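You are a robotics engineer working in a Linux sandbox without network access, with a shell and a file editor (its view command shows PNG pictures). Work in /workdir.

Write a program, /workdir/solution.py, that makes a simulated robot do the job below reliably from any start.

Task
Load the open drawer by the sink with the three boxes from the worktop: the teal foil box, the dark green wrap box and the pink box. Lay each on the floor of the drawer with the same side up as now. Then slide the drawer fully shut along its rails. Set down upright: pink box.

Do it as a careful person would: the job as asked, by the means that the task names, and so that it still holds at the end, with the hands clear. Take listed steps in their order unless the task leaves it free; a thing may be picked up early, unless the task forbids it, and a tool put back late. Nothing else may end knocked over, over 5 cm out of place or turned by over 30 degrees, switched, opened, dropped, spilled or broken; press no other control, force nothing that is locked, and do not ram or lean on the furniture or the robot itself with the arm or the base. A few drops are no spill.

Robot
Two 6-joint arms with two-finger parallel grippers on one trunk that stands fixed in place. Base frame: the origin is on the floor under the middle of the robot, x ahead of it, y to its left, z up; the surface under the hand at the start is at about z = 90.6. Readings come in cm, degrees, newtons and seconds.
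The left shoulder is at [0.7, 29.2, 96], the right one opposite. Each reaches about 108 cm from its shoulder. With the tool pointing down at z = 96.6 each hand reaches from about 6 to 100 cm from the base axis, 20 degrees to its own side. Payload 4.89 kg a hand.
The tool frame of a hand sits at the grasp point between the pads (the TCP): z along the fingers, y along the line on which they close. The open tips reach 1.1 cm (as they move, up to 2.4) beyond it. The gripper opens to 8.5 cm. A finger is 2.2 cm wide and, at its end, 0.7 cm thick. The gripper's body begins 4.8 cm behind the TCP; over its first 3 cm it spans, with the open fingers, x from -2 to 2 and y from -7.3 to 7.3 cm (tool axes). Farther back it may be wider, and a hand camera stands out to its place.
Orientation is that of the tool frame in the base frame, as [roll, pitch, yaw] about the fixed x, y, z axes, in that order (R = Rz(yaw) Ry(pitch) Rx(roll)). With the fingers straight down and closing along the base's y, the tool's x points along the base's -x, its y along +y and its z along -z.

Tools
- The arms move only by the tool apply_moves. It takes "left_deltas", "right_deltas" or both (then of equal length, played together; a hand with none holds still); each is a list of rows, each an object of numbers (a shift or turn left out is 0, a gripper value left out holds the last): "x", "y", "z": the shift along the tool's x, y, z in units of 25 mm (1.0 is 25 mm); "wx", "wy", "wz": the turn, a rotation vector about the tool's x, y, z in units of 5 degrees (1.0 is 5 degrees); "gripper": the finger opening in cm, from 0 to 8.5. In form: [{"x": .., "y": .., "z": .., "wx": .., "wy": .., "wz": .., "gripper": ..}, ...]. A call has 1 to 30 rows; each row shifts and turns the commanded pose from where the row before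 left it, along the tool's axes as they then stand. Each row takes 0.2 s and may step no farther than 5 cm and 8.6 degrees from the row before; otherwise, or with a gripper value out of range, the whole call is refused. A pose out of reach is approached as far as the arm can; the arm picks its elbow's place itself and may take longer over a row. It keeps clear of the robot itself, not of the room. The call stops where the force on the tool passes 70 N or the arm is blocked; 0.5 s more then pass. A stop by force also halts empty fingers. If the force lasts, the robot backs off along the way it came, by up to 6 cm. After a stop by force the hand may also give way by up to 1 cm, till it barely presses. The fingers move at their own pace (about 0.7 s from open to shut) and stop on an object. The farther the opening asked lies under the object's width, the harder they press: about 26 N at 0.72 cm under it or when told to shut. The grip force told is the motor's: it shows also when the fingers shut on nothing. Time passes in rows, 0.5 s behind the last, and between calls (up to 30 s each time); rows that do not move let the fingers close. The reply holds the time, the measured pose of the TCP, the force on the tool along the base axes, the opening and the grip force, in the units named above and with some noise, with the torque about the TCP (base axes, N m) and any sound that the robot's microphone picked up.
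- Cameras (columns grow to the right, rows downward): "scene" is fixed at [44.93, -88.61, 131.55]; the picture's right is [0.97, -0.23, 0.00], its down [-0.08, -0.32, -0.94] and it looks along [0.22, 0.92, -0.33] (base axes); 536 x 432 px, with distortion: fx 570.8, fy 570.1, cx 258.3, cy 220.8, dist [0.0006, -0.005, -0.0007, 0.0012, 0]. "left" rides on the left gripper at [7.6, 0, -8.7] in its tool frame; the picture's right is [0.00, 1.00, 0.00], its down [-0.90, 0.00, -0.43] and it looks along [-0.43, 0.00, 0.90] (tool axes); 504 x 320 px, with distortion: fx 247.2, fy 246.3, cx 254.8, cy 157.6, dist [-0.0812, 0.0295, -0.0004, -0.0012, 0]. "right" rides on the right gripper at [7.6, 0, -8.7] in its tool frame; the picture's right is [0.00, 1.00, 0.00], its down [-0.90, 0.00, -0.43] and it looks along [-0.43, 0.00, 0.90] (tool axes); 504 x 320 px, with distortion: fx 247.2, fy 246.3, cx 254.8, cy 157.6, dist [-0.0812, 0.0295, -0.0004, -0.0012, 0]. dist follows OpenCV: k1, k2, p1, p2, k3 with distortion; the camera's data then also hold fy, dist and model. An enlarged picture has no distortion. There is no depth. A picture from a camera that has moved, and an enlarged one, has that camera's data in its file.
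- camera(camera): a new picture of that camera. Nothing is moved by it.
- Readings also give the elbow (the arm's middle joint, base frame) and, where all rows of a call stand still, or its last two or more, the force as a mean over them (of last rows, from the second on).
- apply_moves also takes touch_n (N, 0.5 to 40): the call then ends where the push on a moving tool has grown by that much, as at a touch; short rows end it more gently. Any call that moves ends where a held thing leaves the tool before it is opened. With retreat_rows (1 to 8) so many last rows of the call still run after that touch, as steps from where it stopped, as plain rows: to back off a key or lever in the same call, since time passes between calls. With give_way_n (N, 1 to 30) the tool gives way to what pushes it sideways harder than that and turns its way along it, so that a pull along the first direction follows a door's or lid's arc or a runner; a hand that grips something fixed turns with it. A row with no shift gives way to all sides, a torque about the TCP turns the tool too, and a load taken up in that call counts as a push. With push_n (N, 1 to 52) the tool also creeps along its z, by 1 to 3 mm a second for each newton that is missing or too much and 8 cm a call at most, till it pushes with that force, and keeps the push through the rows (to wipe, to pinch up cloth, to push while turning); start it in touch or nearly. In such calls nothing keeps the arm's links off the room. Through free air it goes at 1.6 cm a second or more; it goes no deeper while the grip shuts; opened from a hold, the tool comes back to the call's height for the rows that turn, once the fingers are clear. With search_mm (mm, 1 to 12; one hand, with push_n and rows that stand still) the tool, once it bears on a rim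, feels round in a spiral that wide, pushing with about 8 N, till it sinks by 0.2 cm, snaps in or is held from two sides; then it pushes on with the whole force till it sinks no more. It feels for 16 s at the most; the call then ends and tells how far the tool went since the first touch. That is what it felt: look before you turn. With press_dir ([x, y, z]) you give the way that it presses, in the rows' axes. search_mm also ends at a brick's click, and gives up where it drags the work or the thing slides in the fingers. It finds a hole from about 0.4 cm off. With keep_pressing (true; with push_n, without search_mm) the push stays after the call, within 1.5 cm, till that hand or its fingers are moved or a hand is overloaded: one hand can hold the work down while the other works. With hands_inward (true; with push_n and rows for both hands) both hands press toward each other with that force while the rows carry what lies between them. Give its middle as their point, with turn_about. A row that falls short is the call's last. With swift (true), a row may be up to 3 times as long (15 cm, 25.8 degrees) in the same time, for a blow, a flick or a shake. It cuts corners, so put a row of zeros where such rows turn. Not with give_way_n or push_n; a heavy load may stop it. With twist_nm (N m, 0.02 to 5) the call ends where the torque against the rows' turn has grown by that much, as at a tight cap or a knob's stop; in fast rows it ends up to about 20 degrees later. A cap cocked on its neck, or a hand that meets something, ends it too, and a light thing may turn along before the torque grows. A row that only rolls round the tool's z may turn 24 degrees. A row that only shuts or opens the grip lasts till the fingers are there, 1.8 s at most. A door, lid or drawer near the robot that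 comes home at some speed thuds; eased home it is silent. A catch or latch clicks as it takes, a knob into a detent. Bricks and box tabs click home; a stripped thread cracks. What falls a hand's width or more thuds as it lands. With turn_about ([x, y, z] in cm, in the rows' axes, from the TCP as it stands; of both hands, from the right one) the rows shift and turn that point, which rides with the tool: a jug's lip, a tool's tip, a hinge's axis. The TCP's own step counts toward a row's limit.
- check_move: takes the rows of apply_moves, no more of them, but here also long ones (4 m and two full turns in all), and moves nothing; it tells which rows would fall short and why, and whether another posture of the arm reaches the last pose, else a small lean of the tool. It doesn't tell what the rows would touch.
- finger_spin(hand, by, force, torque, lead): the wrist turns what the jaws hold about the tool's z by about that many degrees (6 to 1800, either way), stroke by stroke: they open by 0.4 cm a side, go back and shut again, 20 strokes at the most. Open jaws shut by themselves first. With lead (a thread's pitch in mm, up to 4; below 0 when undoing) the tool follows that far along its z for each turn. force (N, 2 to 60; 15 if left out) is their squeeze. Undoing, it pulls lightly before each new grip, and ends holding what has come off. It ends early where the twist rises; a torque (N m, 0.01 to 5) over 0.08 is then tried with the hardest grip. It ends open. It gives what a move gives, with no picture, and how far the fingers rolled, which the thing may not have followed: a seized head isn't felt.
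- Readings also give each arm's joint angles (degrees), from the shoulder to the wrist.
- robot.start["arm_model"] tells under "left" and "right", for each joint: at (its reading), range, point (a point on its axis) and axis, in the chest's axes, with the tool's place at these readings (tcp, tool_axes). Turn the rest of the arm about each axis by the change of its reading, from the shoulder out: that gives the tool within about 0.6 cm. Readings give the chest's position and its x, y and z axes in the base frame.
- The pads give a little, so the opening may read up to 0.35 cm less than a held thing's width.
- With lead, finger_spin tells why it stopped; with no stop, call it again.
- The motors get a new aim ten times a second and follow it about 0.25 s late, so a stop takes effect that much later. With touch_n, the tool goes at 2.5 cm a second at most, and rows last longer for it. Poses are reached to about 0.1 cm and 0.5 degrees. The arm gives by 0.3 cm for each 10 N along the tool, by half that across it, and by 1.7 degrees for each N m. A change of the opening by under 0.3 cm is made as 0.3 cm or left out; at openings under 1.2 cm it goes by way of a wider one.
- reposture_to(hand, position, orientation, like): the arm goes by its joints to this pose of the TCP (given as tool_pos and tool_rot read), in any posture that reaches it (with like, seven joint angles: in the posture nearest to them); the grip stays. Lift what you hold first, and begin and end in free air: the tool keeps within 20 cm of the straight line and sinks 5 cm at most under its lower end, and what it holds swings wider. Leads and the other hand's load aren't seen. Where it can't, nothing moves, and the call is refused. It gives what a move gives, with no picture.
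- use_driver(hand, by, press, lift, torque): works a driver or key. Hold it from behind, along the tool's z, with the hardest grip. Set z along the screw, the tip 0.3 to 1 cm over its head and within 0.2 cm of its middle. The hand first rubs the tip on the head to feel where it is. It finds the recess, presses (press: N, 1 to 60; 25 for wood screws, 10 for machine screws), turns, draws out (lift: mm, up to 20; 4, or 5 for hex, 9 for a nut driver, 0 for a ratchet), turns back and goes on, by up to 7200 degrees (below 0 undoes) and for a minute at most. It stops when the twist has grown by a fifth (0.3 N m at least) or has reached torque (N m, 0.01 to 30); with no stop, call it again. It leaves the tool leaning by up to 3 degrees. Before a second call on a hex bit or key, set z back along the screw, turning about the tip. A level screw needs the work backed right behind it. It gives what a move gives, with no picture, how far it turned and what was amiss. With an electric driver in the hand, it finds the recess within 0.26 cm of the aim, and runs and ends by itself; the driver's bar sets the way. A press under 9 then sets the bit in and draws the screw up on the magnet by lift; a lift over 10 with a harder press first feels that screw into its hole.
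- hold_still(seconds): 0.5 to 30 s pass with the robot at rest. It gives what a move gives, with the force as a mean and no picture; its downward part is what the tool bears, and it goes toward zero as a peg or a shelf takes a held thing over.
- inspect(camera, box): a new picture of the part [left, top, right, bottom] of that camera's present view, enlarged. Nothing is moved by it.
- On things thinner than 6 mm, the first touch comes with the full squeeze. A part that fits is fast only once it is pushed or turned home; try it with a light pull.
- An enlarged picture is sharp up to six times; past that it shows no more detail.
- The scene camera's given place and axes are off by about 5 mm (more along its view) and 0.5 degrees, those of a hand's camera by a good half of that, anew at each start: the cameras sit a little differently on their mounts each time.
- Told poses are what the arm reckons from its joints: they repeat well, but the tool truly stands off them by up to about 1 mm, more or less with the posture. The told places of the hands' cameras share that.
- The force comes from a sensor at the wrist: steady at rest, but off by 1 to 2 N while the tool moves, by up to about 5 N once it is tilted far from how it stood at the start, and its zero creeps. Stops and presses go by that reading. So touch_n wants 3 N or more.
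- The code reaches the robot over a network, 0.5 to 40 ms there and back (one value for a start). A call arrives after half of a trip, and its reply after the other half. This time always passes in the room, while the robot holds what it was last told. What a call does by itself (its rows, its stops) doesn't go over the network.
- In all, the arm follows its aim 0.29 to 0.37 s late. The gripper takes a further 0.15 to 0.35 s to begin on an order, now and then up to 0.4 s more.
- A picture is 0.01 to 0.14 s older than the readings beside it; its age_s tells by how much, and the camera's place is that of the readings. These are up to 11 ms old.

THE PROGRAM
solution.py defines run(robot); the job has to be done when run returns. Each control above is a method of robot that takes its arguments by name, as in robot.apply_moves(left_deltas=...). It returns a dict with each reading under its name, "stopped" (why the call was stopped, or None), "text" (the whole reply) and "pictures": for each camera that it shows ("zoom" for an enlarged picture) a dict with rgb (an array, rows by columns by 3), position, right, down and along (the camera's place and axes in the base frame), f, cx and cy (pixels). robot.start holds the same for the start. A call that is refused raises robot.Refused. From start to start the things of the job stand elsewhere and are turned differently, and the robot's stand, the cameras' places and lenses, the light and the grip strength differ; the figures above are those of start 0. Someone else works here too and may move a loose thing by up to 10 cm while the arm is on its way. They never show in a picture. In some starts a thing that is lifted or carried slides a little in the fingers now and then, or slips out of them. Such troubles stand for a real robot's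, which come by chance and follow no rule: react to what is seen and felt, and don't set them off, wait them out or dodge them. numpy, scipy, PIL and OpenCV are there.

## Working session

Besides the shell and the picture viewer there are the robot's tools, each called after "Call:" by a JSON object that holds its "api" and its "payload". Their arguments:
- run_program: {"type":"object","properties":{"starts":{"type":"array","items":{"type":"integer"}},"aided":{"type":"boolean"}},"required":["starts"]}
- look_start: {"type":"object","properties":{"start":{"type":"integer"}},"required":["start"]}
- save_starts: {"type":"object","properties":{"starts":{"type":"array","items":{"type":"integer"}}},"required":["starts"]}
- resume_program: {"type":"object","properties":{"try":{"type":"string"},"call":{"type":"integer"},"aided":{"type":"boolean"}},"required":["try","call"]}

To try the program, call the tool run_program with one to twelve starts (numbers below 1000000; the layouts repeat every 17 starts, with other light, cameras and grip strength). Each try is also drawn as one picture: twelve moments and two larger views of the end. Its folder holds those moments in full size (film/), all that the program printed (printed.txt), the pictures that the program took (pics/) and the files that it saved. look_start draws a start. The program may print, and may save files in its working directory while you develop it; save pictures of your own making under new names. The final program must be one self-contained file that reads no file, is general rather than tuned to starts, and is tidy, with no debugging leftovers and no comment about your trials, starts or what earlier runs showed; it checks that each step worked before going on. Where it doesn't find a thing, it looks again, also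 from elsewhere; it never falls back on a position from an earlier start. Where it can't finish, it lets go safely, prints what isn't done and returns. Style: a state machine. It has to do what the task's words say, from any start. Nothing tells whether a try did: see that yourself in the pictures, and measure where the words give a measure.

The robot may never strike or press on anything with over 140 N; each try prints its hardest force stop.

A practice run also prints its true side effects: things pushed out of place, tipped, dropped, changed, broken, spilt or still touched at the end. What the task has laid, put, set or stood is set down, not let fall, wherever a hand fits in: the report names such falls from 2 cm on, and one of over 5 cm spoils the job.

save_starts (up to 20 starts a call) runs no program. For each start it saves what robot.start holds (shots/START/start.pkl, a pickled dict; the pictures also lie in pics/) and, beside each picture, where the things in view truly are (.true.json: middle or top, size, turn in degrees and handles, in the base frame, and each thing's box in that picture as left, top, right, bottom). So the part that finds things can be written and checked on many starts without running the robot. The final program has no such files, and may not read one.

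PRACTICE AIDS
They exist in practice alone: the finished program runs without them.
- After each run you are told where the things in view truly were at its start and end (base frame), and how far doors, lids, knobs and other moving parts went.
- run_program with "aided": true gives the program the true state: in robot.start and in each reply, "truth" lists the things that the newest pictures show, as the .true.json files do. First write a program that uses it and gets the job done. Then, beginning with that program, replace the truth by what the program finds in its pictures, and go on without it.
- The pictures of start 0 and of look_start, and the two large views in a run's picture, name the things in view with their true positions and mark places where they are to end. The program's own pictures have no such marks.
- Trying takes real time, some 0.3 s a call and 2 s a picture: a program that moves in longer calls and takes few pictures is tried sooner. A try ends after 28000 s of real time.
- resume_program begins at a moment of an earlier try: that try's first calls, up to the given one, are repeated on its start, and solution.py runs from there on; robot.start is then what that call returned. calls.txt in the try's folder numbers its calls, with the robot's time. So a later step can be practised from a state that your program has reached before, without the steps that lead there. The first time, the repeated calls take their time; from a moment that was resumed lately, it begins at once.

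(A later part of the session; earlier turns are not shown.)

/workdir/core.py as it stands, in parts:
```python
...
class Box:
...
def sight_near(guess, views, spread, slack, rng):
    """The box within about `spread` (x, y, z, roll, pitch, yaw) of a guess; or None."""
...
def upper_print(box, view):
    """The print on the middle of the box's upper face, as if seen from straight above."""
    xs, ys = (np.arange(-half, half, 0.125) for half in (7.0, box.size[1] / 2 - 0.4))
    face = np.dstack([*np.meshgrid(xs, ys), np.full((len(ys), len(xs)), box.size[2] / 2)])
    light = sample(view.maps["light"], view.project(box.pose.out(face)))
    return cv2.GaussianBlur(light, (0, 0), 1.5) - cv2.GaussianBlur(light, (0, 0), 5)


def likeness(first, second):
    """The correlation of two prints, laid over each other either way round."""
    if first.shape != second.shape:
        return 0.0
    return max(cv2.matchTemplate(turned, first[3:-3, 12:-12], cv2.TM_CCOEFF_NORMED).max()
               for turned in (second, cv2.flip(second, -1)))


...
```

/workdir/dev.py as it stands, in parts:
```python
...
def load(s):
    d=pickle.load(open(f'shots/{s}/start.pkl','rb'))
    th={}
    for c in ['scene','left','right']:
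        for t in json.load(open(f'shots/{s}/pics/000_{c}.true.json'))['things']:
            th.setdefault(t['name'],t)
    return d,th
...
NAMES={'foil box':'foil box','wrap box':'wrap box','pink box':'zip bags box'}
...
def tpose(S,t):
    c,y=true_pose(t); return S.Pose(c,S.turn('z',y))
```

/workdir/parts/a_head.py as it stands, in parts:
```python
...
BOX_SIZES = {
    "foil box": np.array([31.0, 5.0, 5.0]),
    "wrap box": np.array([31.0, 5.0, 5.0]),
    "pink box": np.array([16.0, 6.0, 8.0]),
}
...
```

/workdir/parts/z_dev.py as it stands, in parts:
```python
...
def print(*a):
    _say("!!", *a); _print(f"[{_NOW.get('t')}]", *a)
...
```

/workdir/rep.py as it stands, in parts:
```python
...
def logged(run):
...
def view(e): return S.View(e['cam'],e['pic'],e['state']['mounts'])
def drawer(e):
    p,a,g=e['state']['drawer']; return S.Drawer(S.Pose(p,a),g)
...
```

```bash
cd /workdir && cat parts/h_job.py; cat parts/z_dev.py; cat build.py
```

```text
# ---------------------------------------------------------------- the job

class State(Enum):
    SURVEY = auto()     # find the drawer and post the left camera
    CHOOSE = auto()     # pick the next box, or go on to shut the drawer
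    FIND = auto()       # look for that box and for what lies around it
    GRASP = auto()      # go to it, looking on the way, and shut the fingers on it
    DRAG = auto()       # nudge it away from a wall or a neighbour that leaves no room for that
    SLIDE = auto()      # pull it along the worktop to where it can be taken by its middle
    CARRY = auto()      # lift it and bring it over its place in the drawer
    PARK = auto()       # bring it over a free spot of the worktop, to be gripped anew
    TIP = auto()        # the same, rolled past its balance: it then settles on its next face
    LOWER = auto()      # set it down and let go
    CHECK = auto()      # see that all laid boxes lie as they should
    SHUT = auto()       # push the drawer home
    RECOVER = auto()    # get the hand free after a step that went amiss
    GIVE_UP = auto()    # let go safely and draw back
    DONE = auto()


HANDLE = np.array([26.2, 0.0, 5.6])     # the middle of the drawer's handle, in its frame
FINGERS_TO_HANDLE = 1.8                 # from the TCP to the bar's middle when they touch
OVERHANG = 2.4                          # of the worktop over the shut drawer's face
SQUEEZE = 0.4                           # under a box's width: firm, but too little to dent it
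TIPPING_DEPTH = 2.4                     # of a grip that leaves the lower finger clear of the worktop
MOST_TRIES, MOST_MISHAPS = 20, 12


class Job:
    def __init__(self, robot):
        self.arms, self.reach = Arms(robot), Reach(robot.start)
        self.start_views = [View(hand, robot.start["pictures"][hand], self.arms.mounts)
                            for hand in self.arms.mounts if hand in robot.start["pictures"]]
        self.rng = np.random.default_rng(0)
        self.drawer = None
        self.bowl = None
        self.boxes = {}         # as each box last rested
        self.tops = {}          # the print on the side that is to stay up
        self.fallen = set()     # the boxes that may now have another side up
        self.overviews = []     # the views in which a stray box was last found
        self.laid = set()
        self.name = None        # the box being worked on
        self.grip = None        # the tool's pose in that box's frame, while it is held
        self.place = None       # where it is to be set down
        self.tries = Counter()
        self.mishaps = []       # the states that went amiss
        self.shut = False

    def run(self):
        steps = {State.SURVEY: self.survey, State.CHOOSE: self.choose, State.FIND: self.find,
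                 State.GRASP: self.grasp, State.DRAG: self.drag, State.SLIDE: self.slide,
                 State.CARRY: self.carry, State.PARK: self.park, State.TIP: self.tip,
                 State.LOWER: self.lower, State.CHECK: self.check, State.SHUT: self.push_shut,
                 State.RECOVER: self.recover, State.GIVE_UP: self.give_up}
        state = State.SURVEY
        while state is not State.DONE:
            try:
                state = steps[state]()
            except (Interrupted, self.arms.robot.Refused) as trouble:
                print(f"{state.name}: {trouble}")
                self.mishaps.append(state)
                state = (State.DONE if state is State.GIVE_UP else
                         State.GIVE_UP if len(self.mishaps) > MOST_MISHAPS else State.RECOVER)
        self.report()

    # ------------------------------------------------------------ what is known

    @property
    def box(self):
        return self.boxes[self.name]

    @property
    def width(self):
        return self.box.size[1]

    @property
    def loose(self):
        """The bowl and the boxes other than the one being worked on."""
        solids = [Solid(box.pose, box.size / 2) for box in self.boxes.values() if box.name != self.name]
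        if self.bowl is not None:
            solids.append(Solid(Pose(self.bowl, np.eye(3)), UP * BOWL_HEIGHT / 2, BOWL_RADIUS))
        return solids

    @property
    def safe_z(self):
        """A height at which the hand passes over everything."""
        tops = [box.pose.place[2] + box.depth(box.pose.axes) + 6 for box in self.boxes.values()]
        return max([self.drawer.worktop_z + 13, *tops])

    def is_flat(self, box):
        return box.lies_on(self.drawer.worktop_z) or box.lies_on(self.drawer.floor_z)

    def lane_error(self, name):
        """How far the ends of a box in the drawer are off its lane."""
        box = self.boxes[name]
        ends = box.pose.out([[side * box.size[0] / 2, 0, 0] for side in (-1, 1)])
        return np.abs(self.drawer.pose.into(ends)[:, 1] - LANES[name]).max()

    def put_off(self, reason):
        print(reason)
        self.tries[self.name] += MOST_TRIES // 4
        return State.CHOOSE

    # ------------------------------------------------------------ the empty hand

    def over_drawer(self, x, y, z, turned=0.0, lean=0.0):
        return self.drawer.pose.carry(Pose(np.array([x, y, z], float), pointing(turned, lean)))

    def raised(self, tool, z):
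        """The pose lifted to at least z, and drawn in towards the shoulder as far as the reach demands."""
        lifted = tool.shifted(UP * max(z - tool.place[2], 0))
        inward = (self.reach.base - tool.place) * [1, 1, 0]
        for _ in range(25):
            if self.reach.allows(lifted):
                break
            lifted = lifted.shifted(inward / np.linalg.norm(inward))
        return lifted

    def travel(self, goal, opening=None):
        """Take the empty right hand to a pose: over everything in the way, then carefully down."""
        tool = self.arms.tool()
        if np.linalg.norm((goal.place - tool.place)[:2]) < 1.5 and angle_between(tool, goal) < 6:
            self.arms.move(Pose(np.append(goal.place[:2], tool.place[2]), goal.axes), opening=opening)
        else:
            self.arms.move(self.raised(tool, max(self.safe_z, goal.place[2] - 5)),
                           self.raised(goal, self.safe_z), opening=opening)
        if np.linalg.norm(goal.place - self.arms.tool().place) > 0.5:
            self.arms.creep(goal)

    def draw_back(self):
        tool = self.arms.tool()
        self.arms.move(tool.shifted(-HOVER * tool.axes[:, 2]), pace=2.0)

    def look_from(self, *lookouts):
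        """A view of the right hand from each of these poses, and one of the left."""
        views = []
        for lookout in lookouts:
            self.travel(lookout)
            if self.arms.gap < 8:
                self.arms.open_to(8.5)
            views += self.arms.look("right")
        return views + self.arms.look("left")

    def see_again(self, views):
        """The box, if these views show it near to where it was; else None."""
        if self.is_flat(self.box):
            seen = sight_near(self.box, views, [5, 5, 0, 0, 0, 12], RESTING, self.rng)
        else:
            seen = sight_near(self.box, views + self.overviews, [1, 1, 1, 2, 2, 2], ADRIFT, self.rng)
        return seen.box if seen and seen.sure else None

    def study_top(self, view):
        """Remember the box's top; after a fall, see whether that side is still up."""
        upper = upper_print(self.box, view)
        if self.name not in self.fallen or likeness(self.tops.get(self.name, upper), upper) > 0.6:
            self.fallen.discard(self.name)
            self.tops[self.name] = upper

    def hover_over_box(self):
        """Bring the open hand over the box, following it if it has been moved.

        Gives the grasp to go on with, or None if there is no room for one.
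        """
        for higher in (5.5, 0, 0, 0, 0):
            was, height = self.box, GRIP_HEIGHT
            if self.name in self.fallen and was.lies_on(self.drawer.worktop_z) and not higher:
                height = was.size[2] / 2 - TIPPING_DEPTH + fingertips(self.width)
            grasp = plan_grasp(was, self.drawer, self.loose, self.reach, height)
            if grasp is None:
                return None
            hover = grasp.tool(was.pose, HOVER)
            self.travel(self.raised(hover, hover.place[2] + higher), grasp.opening)
            views = self.arms.look("right", "left")
            box = self.see_again(views)
            if box is None:
                break
            along = was.pose.into(box.pose.place)[0]
            if not higher and abs(along) < 2.5:     # from so close, the box's ends are out of sight
                box = box.at(box.pose.shifted(-along * was.pose.axes[:, 0]))
            self.boxes[self.name] = box
            shift = np.linalg.norm(box.pose.place - was.pose.place)
            if higher and box.lies_on(self.drawer.worktop_z):
                self.study_top(views[0])
            if not higher and shift < 0.8 and angle_between(box.pose, was.pose) < 4:
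                return grasp
        raise Interrupted(f"the {self.name} is not where it was seen")

    # ------------------------------------------------------------ the held box

    @property
    def holding(self):
        return self.grip is not None and self.arms.holds(self.width)

    @property
    def well_held(self):
        """Whether the grip is deep, square and near the box's middle; more is let pass after many tries."""
        along, _, height = self.grip.place
        lenience = 1.0 if self.tries[self.name] < MOST_TRIES / 2 else 2.0
        return abs(along) < BALANCE and height < GRIP_HEIGHT + 1.4 * lenience and tilt(self.grip.axes) < 12 * lenience

    @property
    def held(self):
        return self.box.at(self.arms.tool().carry(self.grip.inverse))

    def see_held(self):
        """Measure how the box lies in the hand, where the pictures show it."""
        if not self.holding:
            raise Interrupted(f"the {self.name} is no longer in the hand")
        views = self.arms.look("right", "left")
        for spread in ([1.2, 0, 0.8, 0, 6, 0], [5, 0, 2, 0, 20, 0]):
            seen = sight_near(self.held, views, spread, GRIPPED, self.rng)
            if seen and seen.sure:
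                self.grip = seen.box.pose.relative(self.arms.tool())
                return

    def move_box(self, *path, pace):
        self.arms.move(*(pose.carry(self.grip) for pose in path), pace=pace)
        if not self.holding:
            raise Interrupted(f"the {self.name} is no longer in the hand")

    def bring_over_worktop(self, attitudes, inset):
        self.place = next(free_spots(self.held, self.grip, attitudes, self.drawer, self.loose, self.reach, inset), None)
        if self.place is None:
            raise Interrupted(f"there is no spot to set the {self.name} down")
        self.move_box(*plan_carry(self.held, self.grip, self.place, self.drawer, self.loose), pace=2.0)

    @property
    def height(self):
        """Of the held box over its place."""
        return self.held.pose.place[2] - self.place.place[2]

    def set_down(self):
        """Lower the box from just over its place until it is borne there, and let go."""
        if self.height > 2:
            self.arms.feel(self.place.shifted(UP * 1.2).carry(self.grip), newtons=7.0, pace=0.45)
        for allowed in (0.6, 0.9, 1.4):
            borne = self.arms.feel(self.place.shifted(-UP * 2.5).carry(self.grip), newtons=4.0, pace=0.2)
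            if abs(self.height) > allowed or not self.holding:
                self.see_held()
            if borne and abs(self.height) < allowed:
                return self.let_go()
        raise Interrupted(f"the {self.name} did not come to rest where it should")

    def let_go(self):
        """Open a little and draw the fingers back past the box."""
        self.arms.open_to(self.width + RELEASE)
        self.boxes[self.name], self.grip = self.held, None
        self.draw_back()

    # ------------------------------------------------------------ states

    def survey(self):
        views, start = self.start_views, self.arms.tool()
        for swing in (0, 40, -40, 90):
            if swing:
                self.arms.move(Pose(start.place + [0, 0.2 * swing, 10], pointing(180 + swing, 10)))
                views = self.arms.look("right", "left")
            drawer = find_drawer(views, self.rng)
            if drawer is not None:
                drawer, share = fit_drawer(drawer, views, dict(self.arms.mounts), slack=0.3)
                if share > 0.5:
                    break
        else:
            print("The open drawer was not found.")
            return State.GIVE_UP
        self.drawer = drawer
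        self.arms.move(aiming(drawer.pose.out([28, -31, 48]), drawer.pose.out([-6, -3, 15]), 22), hand="left")
        views = views + self.arms.look("left")
        for turned in (0, 90):
            self.arms.move(self.over_drawer(2, 0, 41, turned, -12), opening=8.5)
            views += self.arms.look("right")
        self.drawer, share = fit_drawer(drawer, views, self.arms.mounts, slack=0.3)
        if share < 0.5:
            self.drawer = None
            raise Interrupted("the drawer's edges do not fit the pictures")
        return State.CHOOSE

    def choose(self):
        waiting = [name for name in BOX_SIZES if name not in self.laid]
        if not waiting:
            return State.SHUT
        hopeful = [name for name in waiting if self.tries[name] < MOST_TRIES]
        if not hopeful:
            return State.GIVE_UP
        if self.name not in hopeful:
            self.name = hopeful[0]
        return State.FIND

    def find(self):
        frame, edge = self.drawer.pose, self.drawer.edge
        front, *flanks = [aiming(frame.out([edge + 5, y, 54]), frame.out([edge - 15, y, 22]), 22) for y in (-2, 18, -14)]
        views = self.look_from(front)
        bowl, roundness = find_bowl(views[:1], self.drawer)
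        self.bowl = bowl if roundness > 0.4 else self.bowl
        sightings = [sight_flat(name, size, views, self.drawer, self.rng)
                     for name, size in BOX_SIZES.items() if name not in self.laid | self.fallen]
        found = {seen.box.name: seen.box for seen in sightings
                 if seen and seen.beyond_doubt and seen.box.lies_on(self.drawer.worktop_z)}
        for lookouts in ([self.over_drawer(2, 0, 41, turned, -12) for turned in (0, 90)], flanks):
            if self.name in found:
                break
            views = views[:1] + self.look_from(*lookouts)
            self.overviews = views[:-1]
            sightings = [sight_anyhow(name, views, self.drawer, self.rng, name in self.fallen) for name in BOX_SIZES]
            found.update({seen.box.name: seen.box for seen in sightings if seen and seen.sure})
        self.boxes.update(found)
        if self.name not in found:
            return self.put_off(f"The {self.name} is not seen.")
        if self.box.on_its_side or not self.is_flat(self.box):
            self.fallen.add(self.name)
        if self.name in self.fallen or plan_place(self.box, self.drawer, self.loose):
            return State.GRASP
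        askew = [name for name in self.laid if self.lane_error(name) > 1.0]
        if not askew:
            return self.put_off(f"The drawer has no room for the {self.name}.")
        self.name = max(askew, key=self.lane_error)
        self.laid.remove(self.name)
        return State.CHOOSE

    def grasp(self):
        self.tries[self.name] += 1
        if self.tries[self.name] > MOST_TRIES:
            return State.CHOOSE
        self.boxes[self.name] = self.box.at(facing(self.box.pose, MID_AZIMUTH))
        grasp = self.hover_over_box()
        if grasp is None:
            return State.DRAG
        self.arms.move(grasp.tool(self.box.pose, HOVER))
        self.arms.creep(grasp.tool(self.box.pose), newtons=5.0, pace=0.3)
        if abs(self.arms.gap - grasp.opening) > 0.3:
            raise Interrupted(f"a finger met something on the way down to the {self.name}")
        self.grip = self.box.pose.relative(grasp.tool(self.box.pose))
        self.arms.open_to(self.width - SQUEEZE)
        self.see_held()
        if not self.box.lies_on(self.drawer.worktop_z):
            return State.PARK if self.name in self.fallen else State.CARRY
        if grasp.lean or abs(self.grip.place[0]) > 2.8:
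            return State.SLIDE
        return State.TIP if self.name in self.fallen else State.CARRY

    def drag(self):
        if not self.box.lies_on(self.drawer.floor_z):
            return self.put_off(f"There is no room or reach to take the {self.name}.")
        shift = plan_drag(self.box, self.drawer, self.loose, self.reach)
        if shift is None:
            print(f"The {self.name} lies flat in the drawer with no room for the fingers, and is left there.")
            self.laid.add(self.name)
            return State.CHOOSE
        on_top = Pose(self.box.pose.place + UP * (self.box.size[2] / 2 + fingertips(0)), pointing(self.box.pose.yaw))
        self.travel(on_top.shifted(UP * 1.5), opening=0.0)
        if self.arms.feel(on_top.shifted(-UP), newtons=4.0, pace=0.15):
            self.arms.rub(self.arms.tool().shifted(shift), newtons=7.0)
        self.draw_back()
        return State.CHOOSE

    def slide(self):
        path = plan_slide(self.held, self.grip, self.drawer, self.loose, self.reach)
        if path is None and abs(self.grip.place[0]) < BALANCE:
            return State.PARK if self.name in self.fallen else State.CARRY
        if path is not None:
            self.arms.feel(*(pose.shifted(UP * 0.4).carry(self.grip) for pose in path), newtons=10.0, pace=0.5)
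            self.arms.feel(self.arms.tool().shifted(UP * -0.7), newtons=3.0, pace=0.15)
        self.let_go()
        return State.GRASP if path else self.put_off(f"There is no free way to slide the {self.name}.")

    def carry(self):
        self.place = plan_place(self.box, self.drawer, self.loose)
        if self.place is None or not self.well_held:
            return State.PARK
        way = plan_carry(self.held, self.grip, self.place, self.drawer, self.loose)
        self.move_box(*way[:-3], pace=2.5)
        self.see_held()
        if not self.well_held:
            return State.PARK
        self.move_box(*way[-4:], pace=2.5)
        return State.LOWER

    def park(self):
        yaws = self.held.pose.yaw + np.arange(-90, 91, 30)
        self.bring_over_worktop([turn("z", yaw) for yaw in yaws if abs(wrap(yaw - MID_AZIMUTH)) < 130], inset=6.0)
        return State.LOWER

    def tip(self):
        frame = self.drawer.pose
        along_edge = facing(Pose(frame.place, frame.axes @ turn("z", 90)), MID_AZIMUTH)
        roll = np.degrees(np.arctan2(self.width, self.box.size[2])) + 12
        self.bring_over_worktop([frame.axes @ turn("y", roll) @ frame.relative(along_edge).axes], inset=10.0)
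        return State.LOWER

    def lower(self):
        solids = self.loose + furniture(self.drawer)
        for _ in range(2):
            self.see_held()
            hand = self.place.carry(self.grip).out(hand_points(self.width))
            if clearance(hand + UP * np.arange(0.5, 20, 1.5)[:, None, None], solids) < -0.4:
                raise Interrupted(f"the {self.name} sits so askew that the hand has no room to set it down")
            over_rim = self.height > RIM
            heights = [self.height, RIM - 1.4] if over_rim else [max(self.height, 1.2)]
            self.move_box(*(self.place.shifted(UP * z) for z in heights), pace=1.8)
            if not over_rim:
                break
        self.set_down()
        if self.box.at(self.place).lies_on(self.drawer.floor_z):
            self.laid.add(self.name)
            return State.CHECK
        return State.CHOOSE

    def check(self):
        views = self.look_from(self.over_drawer(2, 0, 41, 0, -12))
        drawer, share = fit_drawer(self.drawer, views, dict(self.arms.mounts), slack=0.01)
        if share > 0.5 and abs(drawer.edge - self.drawer.edge) > 0.6:
            self.drawer = drawer
        if self.name not in self.laid:      # astray, it may hide the others: they are judged once it is laid
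            return State.CHOOSE
        for name in sorted(self.laid):
            seen = sight_anyhow(name, views, self.drawer, self.rng, name in self.fallen)
            if seen and seen.sure and seen.box.lies_on(self.drawer.floor_z) and not seen.box.on_its_side:
                self.boxes[name] = seen.box
            else:
                print(f"The {name} is not seen to lie as it should.")
                self.laid.remove(name)
        return State.CHOOSE

    def push_shut(self):
        def pushing(x, rise=0.0):
            return self.over_drawer(x, 0, HANDLE[2] + rise, 0, 18)

        touch = HANDLE[0] + FINGERS_TO_HANDLE
        home = touch - (PANEL_FACE - self.drawer.edge + OVERHANG)
        self.travel(pushing(touch + 4), opening=0.0)
        self.arms.feel(pushing(home + 4), newtons=40.0, pace=0.5)
        for newtons in (12.0, 25.0, 40.0):
            self.arms.clicked = False
            self.arms.feel(pushing(home - 2.5), newtons=newtons, pace=0.25)
            short = self.drawer.pose.into(self.arms.tool().place)[0] - home
            if short < 0.3 or (self.arms.clicked and short < 1.0):
                self.shut = True
                break
        self.arms.move(pushing(home + short + 8), pushing(home + short + 14, 30))
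        return State.DONE

    def recover(self):
        if self.drawer is None:
            return State.SURVEY
        if self.holding:
            self.see_held()
            return State.PARK
        if State.SHUT in self.mishaps:
            self.arms.move(self.arms.tool().shifted(self.drawer.pose.axes[:, 0] * 6))
            return State.DONE if self.shut else State.SHUT
        if self.grip is not None:
            self.grip = None
            self.fallen.add(self.name)
            self.arms.open_to(max(self.arms.gap, self.width) + RELEASE)
        if self.arms.tool().place[2] < self.safe_z:
            self.draw_back()
        return State.CHECK

    def give_up(self):
        if self.holding:
            self.arms.move(self.arms.tool().shifted(UP))
            if self.arms.feel(self.arms.tool().shifted(-UP * 30), newtons=6.0, pace=0.3):
                self.let_go()
        if self.drawer is not None:
            self.arms.move(self.raised(self.arms.tool(), self.safe_z + 3))
        return State.DONE

    def report(self):
        undone = [f"the {name} is not laid in the drawer" for name in BOX_SIZES if name not in self.laid]
        undone += [f"the {name} fell and may have another side up" for name in sorted(self.fallen)]
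        if not self.shut:
            undone.append("the drawer is not shut")
        print("Not done: " + "; ".join(undone) + "." if undone else "All three boxes are in the drawer and it is shut.")


def run(robot):
    Job(robot).run()


# ---- development wrapper
import pickle as _pickle, traceback as _tb
np.set_printoptions(suppress=True, precision=2, linewidth=200)
_LOG = []; _NOW = {"truth": {}, "state": "", "job": None}
_NAMES = {"foil box": "foil box", "wrap box": "wrap box", "pink box": "zip bags box"}
_lines = []
def _say(*a):
    _lines.append(" ".join(map(str, a)))
_print = print
def print(*a):
    _say("!!", *a); _print(f"[{_NOW.get('t')}]", *a)
import os as _os
_RNG = np.random.default_rng(int.from_bytes(_os.urandom(4), "little")); _DROPPED = set()
def _inject(kw):
    j = _NOW["job"]; st = _NOW["state"].split(" ")[0]; rows = kw.get("right_deltas")
    if not rows or j.name not in _INJECT or j.name in _DROPPED or j.grip is None or len(rows) < 4 or "touch_n" in kw: return kw
    _NOW["legs"] = _NOW.get("legs", 0) + 1 if st == "carry" else 0
    if (st == "carry" and _NOW["legs"] % 2 == 0 and _RNG.random() < 0.65) or st == "lower":
        k = int(len(rows) * (_RNG.uniform(0.25, 1.0) if st == "carry" else _RNG.uniform(0, 0.7)))
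        rows = [dict(r) for r in rows[:k + 3]] + [{"x": 0.0}] * 3
        rows[max(k - 2, 0)]["gripper"] = float(j.width + 0.5); _DROPPED.add(j.name); _say("   INJECT", st, k)
        kw = dict(kw, right_deltas=rows[:30]); _NOW["cut"] = True
    return kw
class _Proxy:
    def __init__(s, r): s._r = r; s.start = r.start; s.Refused = r.Refused; _LOG.append(r.start); s.n = 0
    def __getattr__(s, k):
        def call(**kw):
            if k == "apply_moves": kw = _inject(kw)
            r = getattr(s._r, k)(**kw); s.n += 1
            _LOG.append(dict(r, tag=_NOW["state"], call=k, n=s.n))
            for t in r.get("truth", []): _NOW["truth"][t["name"]] = t
            if "right_tool_pos" in r:
                _NOW["t"] = r["time"]
                j = _NOW["job"]; d = j.drawer
                p = d.pose.into(r["right_tool_pos"]) if d else r["right_tool_pos"]
                t = _NOW["truth"].get(_NAMES.get(j.name))
                tr = f"| {d.pose.into(t['centre'])} {t['yaw']} {t['tilt']}" if t and d else ""
                rows = kw.get("right_deltas") or kw.get("left_deltas") or []
                _say(f"  {s.n} t{r['time']} {len(rows)}r", kw.get("touch_n", ""), p, r["right_tool_rot"], "F", r["right_force"], "gap", r["right_finger_gap"], r["right_finger_force"], (r["stopped"] or "")[:110], r.get("heard") or "", tr)
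            if _NOW.pop("cut", False): r = dict(r, stopped="the held thing left the tool (made on purpose)")
            return r
        return call
def _err(name, pose):
    t = _NOW["truth"].get(_NAMES[name])
    if not t: return ""
    yaw = t["yaw"] + (90 if t["size"][1] > 20 else 0); a = np.radians(yaw); d = pose.place - t["centre"]
    return f"err {np.array([d @ [np.cos(a), np.sin(a), 0], d @ [-np.sin(a), np.cos(a), 0], d[2], wrap(pose.yaw - yaw, 180)])} ttilt {t['tilt']}"
def _wrap_sight(f):
    def g(*a, **k):
        s = f(*a, **k); d = _NOW["job"].drawer
        if s is None: _say("   ", f.__name__, None)
        else:
            l = d.pose.relative(s.box.pose); name = s.box.name
            _say("   ", f.__name__, name, "SIDE" * int(s.box.on_its_side), l.place, Rotation.from_matrix(l.axes).as_euler("xyz", degrees=True), f"r{s.rating:.2f} s{s.share:.2f}", _err(name, s.box.pose))
            _LOG.append({"sight": name, "place": s.box.pose.place, "axes": s.box.pose.axes})
        return s
    return g
for _n in ("sight_flat", "sight_tumbled", "sight_near"): globals()[_n] = _wrap_sight(globals()[_n])
def _wrap_show(f, show):
    def g(*a, **k):
        r = f(*a, **k); _say("   ", f.__name__, show(r)); return r
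    return g
plan_grasp = _wrap_show(plan_grasp, lambda g: g and (float(g.offset), g.lean, float(g.opening)))
plan_place = _wrap_show(plan_place, lambda p: p and _NOW["job"].drawer.pose.into(p.place))
plan_drag = _wrap_show(plan_drag, str); likeness = _wrap_show(likeness, str)
fit_drawer = _wrap_show(fit_drawer, lambda r: (r[0].pose.place, round(r[0].pose.yaw, 2), round(r[0].edge, 2), round(r[1], 2)))
find_bowl = _wrap_show(find_bowl, lambda r: (_NOW["job"].drawer.pose.into(r[0]), round(r[1], 2), r[0] - _NOW["truth"].get("scrap bowl", {"centre": r[0]})["centre"]))
for _n in ("plan_slide", "plan_carry"):
    globals()[_n] = _wrap_show(globals()[_n], lambda p: p and [str(_NOW["job"].drawer.pose.into(q.place)) for q in p])
def _wrap_state(f):
    def g(self):
        _NOW["state"] = f"{f.__name__} {self.name}"; _say(f.__name__.upper(), self.name)
        _LOG.append({"state": f.__name__, "drawer": self.drawer and (self.drawer.pose.place, self.drawer.pose.axes, self.drawer.edge), "mounts": dict(self.arms.mounts)})
        return f(self)
    return g
for _n in [n for n in dir(Job) if n.upper() in State.__members__ or n == "push_shut"]: setattr(Job, _n, _wrap_state(getattr(Job, _n)))
def run(robot):
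    try:
        job = _NOW["job"] = Job(_Proxy(robot)); job.run()
    except Exception:
        _say(_tb.format_exc()); raise
    finally:
        open("trace.txt", "w").write("\n".join(_lines) + "\n")
        _pickle.dump(_LOG, open("log.pkl", "wb"))
import glob,sys
src=''.join(open(f).read() for f in sorted(glob.glob('parts/[a-y]_*.py'))).rstrip()+'\n'
open('core.py','w').write(src)
inject=[a+' box' for a in sys.argv if a in ('foil','wrap','pink')]
if 'dev' in sys.argv: open('solution.py','w').write(src+f'_INJECT = {inject}\n'+open('parts/z_dev.py').read())
if 'final' in sys.argv: open('solution.py','w').write(src)
```

```bash
cd /workdir && ls && cat rep.py && cat dev.py && cat tr.sh && ls tries 2>/dev/null | head -100
```

```text
afterdrop.py
any.pkl
build.py
col.py
col2.py
core.py
dev.py
ed.py
logm.py
mont.py
ov.py
parts
parts_v1
parts_v2
parts_v3
pics
rep.py
runs
scan.py
shares.py
shots
solution.py
start0
summ.py
t_any.py
t_bowl.py
t_box.py
t_cov.py
t_dim.py
t_dim2.py
t_dr.py
t_near.py
t_plan.py
t_run.py
t_run2.py
tr.sh
tri.py
v
"""replay helpers: views of a logged run"""
from dev import *
import core as S
def logged(run):
    L=pickle.load(open(f'runs/{run}/log.pkl','rb')); out={}; st=None; tr={}; rd=L[0]
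    for r in L[1:]:
        if 'state' in r: st=r; continue
        if 'sight' in r: continue
        for t in r.get('truth',[]): tr[t['name']]=t
        if 'right_tool_pos' in r: rd=r
        for c,p in r.get('pictures',{}).items():
            if r['call']=='camera': out[r['n']]=dict(cam=c,pic=p,state=st,truth=dict(tr),tag=r['tag'],rd=rd)
    return out
def view(e): return S.View(e['cam'],e['pic'],e['state']['mounts'])
def drawer(e):
    p,a,g=e['state']['drawer']; return S.Drawer(S.Pose(p,a),g)
def show(run,ns,path='v/a.png',cols=3,maps=None):
    import logm
    E=logged(run); ims=[]
    for n in ns:
        e=E[n]; v=view(e)
        ims.append((f"{n} {e['tag']}",overlay(S,v,[(k,tpose(S,e['truth'][t]),(0,0,255)) for k,t in NAMES.items() if t in e['truth'] and e['truth'][t]['tilt']<3],maps=maps)))
    logm.sheet(ims,path,cols)
if __name__=='__main__':
    import sys; show(sys.argv[1],list(map(int,sys.argv[2:])))
import json,pickle,numpy as np,cv2
def load(s):
    d=pickle.load(open(f'shots/{s}/start.pkl','rb'))
    th={}
    for c in ['scene','left','right']:
        for t in json.load(open(f'shots/{s}/pics/000_{c}.true.json'))['things']:
            th.setdefault(t['name'],t)
    return d,th
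def proj(p,P):
    P=np.asarray(P,float).reshape(-1,3)-p['position']
    z=P@p['along']; x=P@p['right']/z; y=P@p['down']/z
    k1,k2,p1,p2,k3=p.get('dist',np.zeros(5))
    r2=x*x+y*y; k=1+k1*r2+k2*r2*r2+k3*r2**3
    xd=x*k+2*p1*x*y+p2*(r2+2*x*x); yd=y*k+p1*(r2+2*y*y)+2*p2*x*y
    return np.c_[p['f']*xd+p['cx'],p.get('fy',p['f'])*yd+p['cy']]
def ray(p,px):
    K=np.array([[p['f'],0,p['cx']],[0,p.get('fy',p['f']),p['cy']],[0,0,1]])
    n=cv2.undistortPoints(np.array(px,float).reshape(-1,1,2),K,np.array(p.get('dist',np.zeros(5)))).reshape(-1,2)
    return n[:,:1]*p['right']+n[:,1:]*p['down']+p['along']
U=np.array([-1,1,0])/2**.5; V=np.array([1,1,0])/2**.5; Z=np.array([0,0,1.])
np.set_printoptions(suppress=True,linewidth=200,precision=2)
NAMES={'foil box':'foil box','wrap box':'wrap box','pink box':'zip bags box'}
def true_pose(t):
    yaw=t['yaw']+(90 if t['size'][1]>20 else 0)
    return np.array(t['centre']),yaw
def err(pose,t):
    c,yaw=true_pose(t); a=np.radians(yaw); d=pose.place-c
    return np.array([d@[np.cos(a),np.sin(a),0],d@[-np.sin(a),np.cos(a),0],d[2],(pose.yaw-yaw+90)%180-90])
def overlay(S,view,items=(),scale=2,maps=None):
    im=np.clip(view.rgb,0,255).astype(np.uint8)[:,:,::-1].copy()
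    if maps: im=(np.dstack([view.maps[m] for m in maps])*255).astype(np.uint8)
    im=cv2.resize(im,None,fx=scale,fy=scale,interpolation=cv2.INTER_CUBIC)
    for name,pose,col in items:
        half=S.BOX_SIZES[name]/2
        for a,b,_,_ in S.CUBOID:
            pts=pose.out(a*half+np.linspace(0,1,30)[:,None]*(b-a)*half)
            pts=pts[view.pose.into(pts)[:,2]>1]
            if len(pts)>1: cv2.polylines(im,[np.round(((view.project(pts)+.5)*scale-.5)*16).astype(np.int32)],False,col,1,cv2.LINE_AA,4)
    return im
def tpose(S,t):
    c,y=true_pose(t); return S.Pose(c,S.turn('z',y))
#!/bin/bash
# tr.sh run from to
sed -e 's/np.float64//g; s/stopped in row \([0-9]*\) (right hand): the force on the tool changed[^|]*/TOUCH /; s/  */ /g' runs/$1/trace.txt | sed -n "${2:-1},${3:-\$}p" | cut -c1-190
```

```bash
cd /workdir && ls runs | tr '\n' ' ' && cat > t_like.py <<'EOF'
"""prints of upper faces from logged high hover views"""
from rep import *
import glob,sys,logm
rng=np.random.default_rng(0)
out=[]
for run in sorted(glob.glob('runs/01[3-5]_*')):
    run=run[5:]
    try: E=logged(run)
    except Exception as ex: print(run,ex); continue
    for n,e in E.items():
        if e['cam']!='right' or not e['tag'].startswith('grasp'): continue
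        name=e['tag'][6:]; t=e['truth'].get(NAMES[name]); d=drawer(e)
        if t is None: continue
        h=e['rd']['right_tool_pos'][2]-t['centre'][2]
        if h<10 or t['centre'][2]<d.worktop_z: continue
        v=view(e); vs=[v]+([view(E[n+1])] if n+1 in E else [])
        size=S.BOX_SIZES[name]
        s=S.sight_near(S.Box(name,size,tpose(S,t)),vs,[2,2,0,0,0,8],S.RESTING,rng)
        if not s or not s.sure: continue
        out.append((run,n,name,t['tilt'],S.upper_print(s.box,v)))
pickle.dump(out,open('prints.pkl','wb'))
print(len(out))
EOF
time python3 t_like.py
```

```text
002_start0 003_start4 006_start0 006_start5 007_start0 008_start0 009_start5 010_start0 010_start1 010_start2 010_start3 010_start4 010_start6 010_start7 010_start8 011_start0 011_start1 011_start10 011_start11 011_start12 011_start2 011_start3 011_start4 011_start6 011_start7 011_start8 011_start9 012_start10 012_start17 012_start18 012_start19 012_start20 012_start21 012_start22 012_start23 012_start24 012_start25 012_start26 012_start28 013_start29 013_start30 013_start31 013_start32 013_start33 013_start34 014_start35 014_start36 014_start37 014_start38 014_start39 014_start40 015_start39 015_start41 015_start42 015_start43 015_start44 015_start45 015_start46 015_start47 015_start48 015_start49 015_start50 015_start51 141
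real	0m23.290s
user	0m21.755s
sys	0m1.423s
```

```bash
cd /workdir && python3 build.py && cat > t_like2.py <<'EOF'
from rep import *
out=pickle.load(open('prints.pkl','rb'))
from collections import defaultdict
by=defaultdict(list)
for run,n,name,tilt,p in out: by[run,name].append((n,tilt,p))
for (run,name),l in by.items():
    if len(l)>1: print(run,name,[(n,t,round(float(S.likeness(l[0][2],p)),2)) for n,t,p in l[1:]])
# cross runs
for name in S.BOX_SIZES:
    f=[l[0][2] for (r,nm),l in by.items() if nm==name]
    M=np.array([[S.likeness(a,b) for b in f] for a in f]); print(name,len(f),np.percentile(M,[0,10,50,90]))
ims=[]
for run,n,name,tilt,p in out[:90]:
    im=np.clip(128+p*600,0,255).astype(np.uint8); im=cv2.copyMakeBorder(im,14,44-im.shape[0],2,2,cv2.BORDER_CONSTANT)
    cv2.putText(im,f"{run[1:3]}.{run[9:]} {n} {tilt:.0f}",(0,10),0,0.35,255); ims.append(im)
while len(ims)%9: ims.append(ims[0]*0)
cv2.imwrite('v/a.png',cv2.resize(np.vstack([np.hstack(ims[i:i+9]) for i in range(0,len(ims),9)]),None,fx=1.4,fy=1.4))
EOF
python3 t_like2.py
```

```text
013_start29 foil box [(27, 0, 0.99)]
013_start29 wrap box [(100, 0, 0.98)]
013_start30 foil box [(27, 0, 0.99)]
013_start30 wrap box [(75, 0, 0.99)]
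013_start31 wrap box [(81, 0, 0.99)]
013_start32 foil box [(27, 0, 0.99)]
013_start32 wrap box [(137, 0, 0.99)]
013_start33 foil box [(27, 0, 0.99)]
013_start34 foil box [(27, 0, 0.99)]
013_start34 wrap box [(163, 0, 0.98), (180, 0, 0.98), (209, 0, 0.98), (231, 0, 0.98), (260, 0, 0.98), (289, 0, 0.98), (318, 0, 0.98), (347, 0, 0.99), (376, 0, 0.99), (398, 0, 0.98), (427, 0, 0.98), (456, 0, 0.98)]
014_start35 foil box [(27, 0, 0.99), (52, 0, 0.97)]
014_start35 wrap box [(102, 0, 0.99)]
014_start35 pink box [(363, 0, 0.98), (413, 0, 0.98), (462, 0, 0.98), (512, 0, 0.98), (560, 0, 0.98), (609, 0, 0.98), (659, 0, 0.98), (708, 0, 0.98), (757, 0, 0.98), (806, 0, 0.98)]
014_start36 wrap box [(93, 0, 0.98)]
014_start37 foil box [(27, 0, 0.99)]
014_start37 wrap box [(107, 0, 0.99), (166, 0, 0.97)]
014_start38 foil box [(77, 0, 0.99)]
014_start38 wrap box [(127, 0, 0.98)]
014_start39 foil box [(33, 0, 1.0), (56, 0, 1.0), (79, 0, 1.0), (102, 0, 1.0), (125, 0, 1.0), (148, 0, 1.0)]
014_start39 wrap box [(241, 0, 0.99)]
014_start40 foil box [(72, 0, 1.0)]
014_start40 wrap box [(121, 0, 1.0), (182, 0, 0.97)]
015_start39 wrap box [(67, 0, 0.99)]
015_start41 wrap box [(61, 0, 0.99)]
015_start42 foil box [(27, 0, 0.97)]
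015_start42 wrap box [(80, 0, 0.99)]
015_start43 wrap box [(61, 0, 0.98)]
015_start43 pink box [(123, 0, 0.98)]
015_start44 foil box [(27, 0, 0.99)]
015_start44 wrap box [(76, 0, 0.99)]
015_start45 foil box [(27, 0, 0.99)]
015_start45 wrap box [(76, 0, 0.98)]
015_start46 foil box [(27, 0, 0.98)]
015_start46 wrap box [(77, 0, 0.99)]
015_start47 wrap box [(65, 0, 0.99)]
015_start48 foil box [(35, 0, 0.99)]
015_start48 wrap box [(85, 0, 0.98)]
015_start49 foil box [(27, 0, 0.98)]
015_start49 wrap box [(76, 0, 0.98)]
015_start50 foil box [(27, 0, 0.99)]
015_start50 wrap box [(77, 0, 0.99)]
015_start51 foil box [(27, 0, 0.99)]
015_start51 wrap box [(77, 0, 0.99)]
foil box 24 [0.95 0.97 0.98 0.99]
wrap box 24 [0.97 0.98 0.99 0.99]
pink box 22 [0.76 0.9  0.95 0.98]
```

View /workdir/v/a.png

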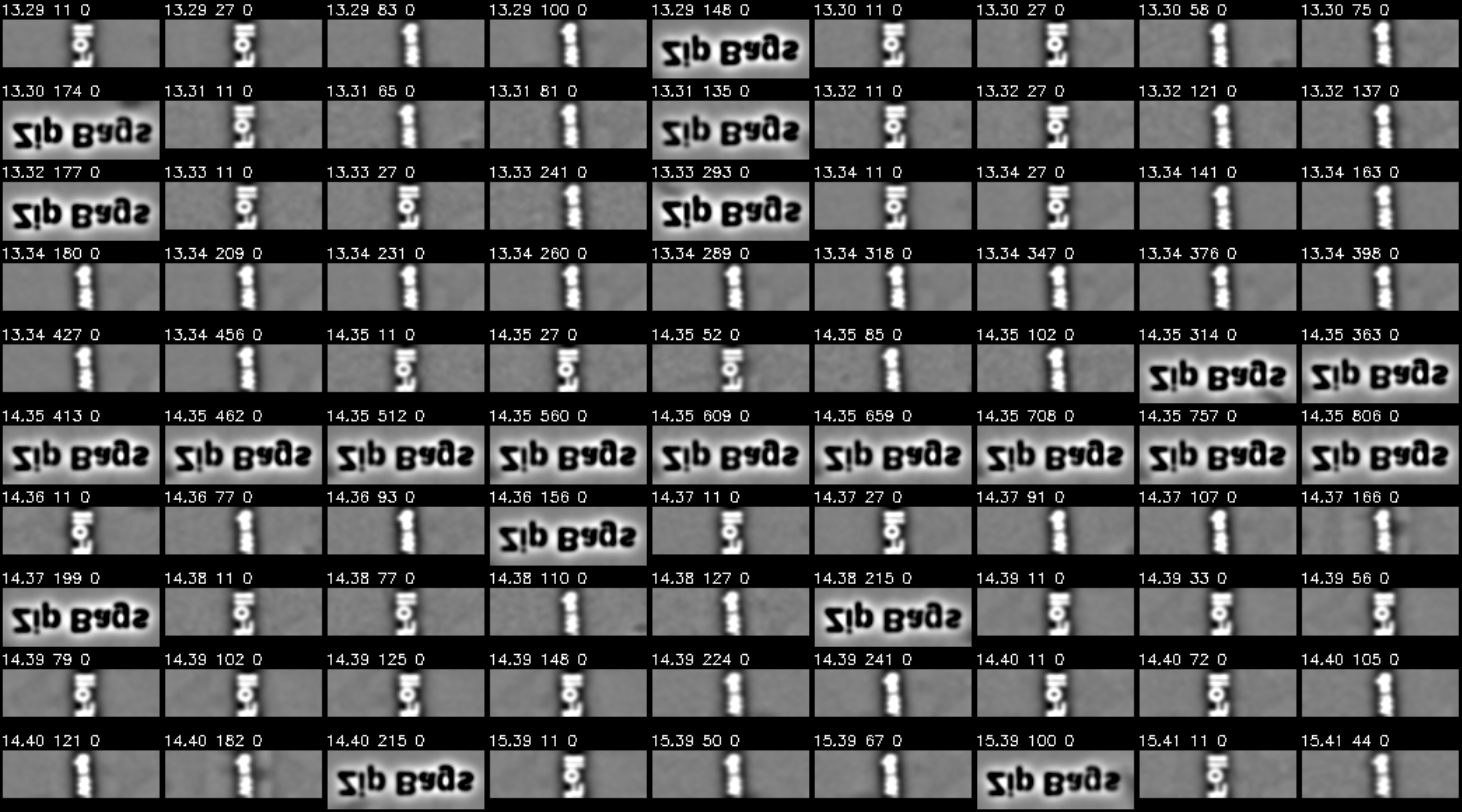

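```bash
cd /workdir && python3 build.py dev foil wrap && python3 -c "import solution"
```

```text
(no output)
```

Call:
{"api": "run_program", "payload": {"starts": [35,52,53,54], "aided": true}}

```text
start 35: the program ran to its end; ended at 391 s after 238 calls; force stops 0; side effects: none; picture: runs/016_start35/film.png
truly, at the start (base frame, cm): foil box middle [82.2, -12.6, 93.9], turned 135.0 degrees; wrap cabinet drawer inside top [59.2, 1.4, 73.2], turned -135.0 degrees; wrap box middle [95.2, -7.3, 93.9], turned 135.0 degrees; zip bags box middle [62.9, -35.3, 95.4], turned -88.0 degrees; wrap cabinet drawer middle [56.5, 4.1, 77.0], slid to 39.0 (shut 0.0, open 40.0); lemon end middle [79.3, -28.1, 93.0], turned 135.0 degrees; carrot top middle [80.2, -31.6, 93.0], turned 135.0 degrees; scrap bowl middle [80.8, -29.6, 93.5], turned 135.0 degrees; cucumber end middle [82.8, -29.0, 93.0], turned 135.0 degrees
truly, at the end (base frame, cm): foil box middle [80.1, -30.1, 75.7], turned 45.0 degrees; wrap box middle [90.9, -19.6, 75.7], turned 45.0 degrees; zip bags box middle [85.4, -24.7, 77.2], turned 135.0 degrees; wrap cabinet drawer middle [84.1, -23.5, 77.0], slid to 0.0 (shut 0.0, open 40.0); scrap bowl middle [80.8, -29.6, 93.5], turned 135.0 degrees; cucumber end middle [82.8, -29.0, 93.0], turned 135.0 degrees; carrot top middle [80.2, -31.6, 93.0], turned 135.0 degrees
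truly, parts that move: wrap cabinet drawer slides from 0 (shut) to 400 (open) mm: 390 at the start, -0 to 390.2 on the way, 0 at the end; tray cabinet drawer slides from 0 (shut) to 400 (open) mm: 0 at the start, 0 to 0 on the way, 0 at the end; wrap cabinet door turns from 0 (shut) to 100 (open) degrees: 0 at the start, 0 to 0 on the way, 0 at the end; syrup pump slides from 0 (shut) to 13 (open) mm: -0 at the start, -0 to -0 on the way, -0 at the end; kitchen tap spout turns from 0 (shut) to 60 (open) degrees: 0 at the start, 0 to 0 on the way, 0 at the end
[63.5] CARRY: the held thing left the tool (made on purpose)
[181.8] CARRY: the held thing left the tool (made on purpose)
[390.7] All three boxes are in the drawer and it is shut.

start 52: the program ran to its end; ended at 497 s after 289 calls; force stops 0; side effects: none; picture: runs/016_start52/film.png
truly, at the start (base frame, cm): foil box middle [82.2, -12.6, 93.9], turned 135.0 degrees; wrap cabinet drawer inside top [59.2, 1.4, 73.2], turned -135.0 degrees; wrap box middle [95.2, -7.3, 93.9], turned 135.0 degrees; zip bags box middle [62.9, -35.3, 95.4], turned -88.0 degrees; wrap cabinet drawer middle [56.5, 4.1, 77.0], slid to 39.0 (shut 0.0, open 40.0); lemon end middle [79.3, -28.1, 93.0], turned 135.0 degrees; carrot top middle [80.2, -31.6, 93.0], turned 135.0 degrees; scrap bowl middle [80.8, -29.6, 93.5], turned 135.0 degrees; cucumber end middle [82.8, -29.0, 93.0], turned 135.0 degrees
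truly, at the end (base frame, cm): foil box middle [79.4, -29.7, 75.7], turned 45.0 degrees; wrap box middle [89.9, -18.9, 75.7], turned 45.0 degrees; zip bags box middle [84.6, -24.3, 77.2], turned 135.0 degrees; wrap cabinet drawer middle [84.1, -23.5, 77.0], slid to 0.0 (shut 0.0, open 40.0); scrap bowl middle [80.8, -29.6, 93.5], turned 135.0 degrees
truly, parts that move: wrap cabinet drawer slides from 0 (shut) to 400 (open) mm: 390 at the start, -0 to 390 on the way, 0 at the end; tray cabinet drawer slides from 0 (shut) to 400 (open) mm: 0 at the start, 0 to 0 on the way, 0 at the end; wrap cabinet door turns from 0 (shut) to 100 (open) degrees: 0 at the start, 0 to 0 on the way, 0 at the end; syrup pump slides from 0 (shut) to 13 (open) mm: -0 at the start, -0 to -0 on the way, -0 at the end; kitchen tap spout turns from 0 (shut) to 60 (open) degrees: 0 at the start, 0 to 0 on the way, 0 at the end
[68.1] LOWER: the held thing left the tool (made on purpose)
[288.9] LOWER: the held thing left the tool (made on purpose)
[497.4] All three boxes are in the drawer and it is shut.

start 53: the program ran to its end; ended at 490 s after 308 calls; force stops 0; side effects: none; picture: runs/016_start53/film.png
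truly, at the start (base frame, cm): foil box middle [75.4, -10.8, 93.9], turned -57.0 degrees; wrap cabinet drawer inside top [55.7, -2.2, 73.2], turned -135.0 degrees; wrap box middle [90.9, -11.6, 93.9], turned 135.0 degrees; zip bags box middle [61.6, -40.2, 95.4], turned 135.0 degrees; wrap cabinet drawer middle [52.9, 0.6, 77.0], slid to 39.0 (shut 0.0, open 40.0); lemon end middle [75.0, -32.4, 93.0], turned 135.0 degrees; carrot top middle [75.9, -35.9, 93.0], turned 135.0 degrees; scrap bowl middle [76.4, -33.9, 93.5], turned 135.0 degrees; cucumber end middle [78.5, -33.3, 93.0], turned 135.0 degrees
truly, at the end (base frame, cm): foil box middle [76.2, -33.6, 75.7], turned -135.0 degrees; wrap box middle [87.0, -22.9, 75.7], turned 45.0 degrees; zip bags box middle [81.5, -28.1, 77.2], turned -45.0 degrees; wrap cabinet drawer middle [80.5, -27.0, 77.0], slid to -0.0 (shut 0.0, open 40.0); lemon end middle [77.9, -31.7, 93.0], turned 112.0 degrees
truly, parts that move: wrap cabinet drawer slides from 0 (shut) to 400 (open) mm: 390 at the start, -0 to 390.4 on the way, -0 at the end; tray cabinet drawer slides from 0 (shut) to 400 (open) mm: 0 at the start, 0 to 0 on the way, 0 at the end; wrap cabinet door turns from 0 (shut) to 100 (open) degrees: 0 at the start, 0 to 0 on the way, 0 at the end; syrup pump slides from 0 (shut) to 13 (open) mm: -0 at the start, -0 to -0 on the way, -0 at the end; kitchen tap spout turns from 0 (shut) to 60 (open) degrees: 0 at the start, 0 to 0 on the way, 0 at the end
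[39.0] CARRY: the held thing left the tool (made on purpose)
[208.6] LOWER: the held thing left the tool (made on purpose)
[490.5] All three boxes are in the drawer and it is shut.

start 54: the program ran to its end; ended at 410 s after 262 calls; force stops 0; side effects: none; picture: runs/016_start54/film.png
truly, at the start (base frame, cm): foil box middle [78.4, -16.3, 93.9], turned 135.0 degrees; wrap cabinet drawer inside top [55.7, -2.2, 73.2], turned -135.0 degrees; wrap box middle [91.5, -11.0, 93.9], turned 135.0 degrees; zip bags box middle [62.2, -39.7, 95.4], turned 135.0 degrees; wrap cabinet drawer middle [52.9, 0.6, 77.0], slid to 39.0 (shut 0.0, open 40.0); lemon end middle [75.5, -31.8, 93.0], turned 135.0 degrees; carrot top middle [76.5, -35.3, 93.0], turned 135.0 degrees; scrap bowl middle [77.0, -33.3, 93.5], turned 135.0 degrees; cucumber end middle [79.0, -32.8, 93.0], turned 135.0 degrees; kitchen tap spout middle [61.0, -82.2, 113.9], turned to 0.0 degrees (shut 0.0, open 60.0)
truly, at the end (base frame, cm): foil box middle [76.0, -33.1, 75.7], turned 45.0 degrees; wrap box middle [86.7, -22.6, 75.7], turned 45.0 degrees; zip bags box middle [81.4, -27.8, 77.2], turned 135.0 degrees; wrap cabinet drawer middle [80.5, -27.0, 77.0], slid to 0.0 (shut 0.0, open 40.0); scrap bowl middle [77.0, -33.3, 93.5], turned 135.0 degrees
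truly, parts that move: wrap cabinet drawer slides from 0 (shut) to 400 (open) mm: 390 at the start, -0 to 390 on the way, 0 at the end; kitchen tap spout turns from 0 (shut) to 60 (open) degrees: 0 at the start, 0 to 0 on the way, 0 at the end; tray cabinet drawer slides from 0 (shut) to 400 (open) mm: 0 at the start, 0 to 0 on the way, 0 at the end; wrap cabinet door turns from 0 (shut) to 100 (open) degrees: 0 at the start, 0 to 0 on the way, 0 at the end; syrup pump slides from 0 (shut) to 13 (open) mm: -0 at the start, -0 to -0 on the way, -0 at the end
[61.6] CARRY: the held thing left the tool (made on purpose)
[176.4] LOWER: the held thing left the tool (made on purpose)
[211.4] GRASP: the wrap box is not where it was seen
[410.0] All three boxes are in the drawer and it is shut.
```

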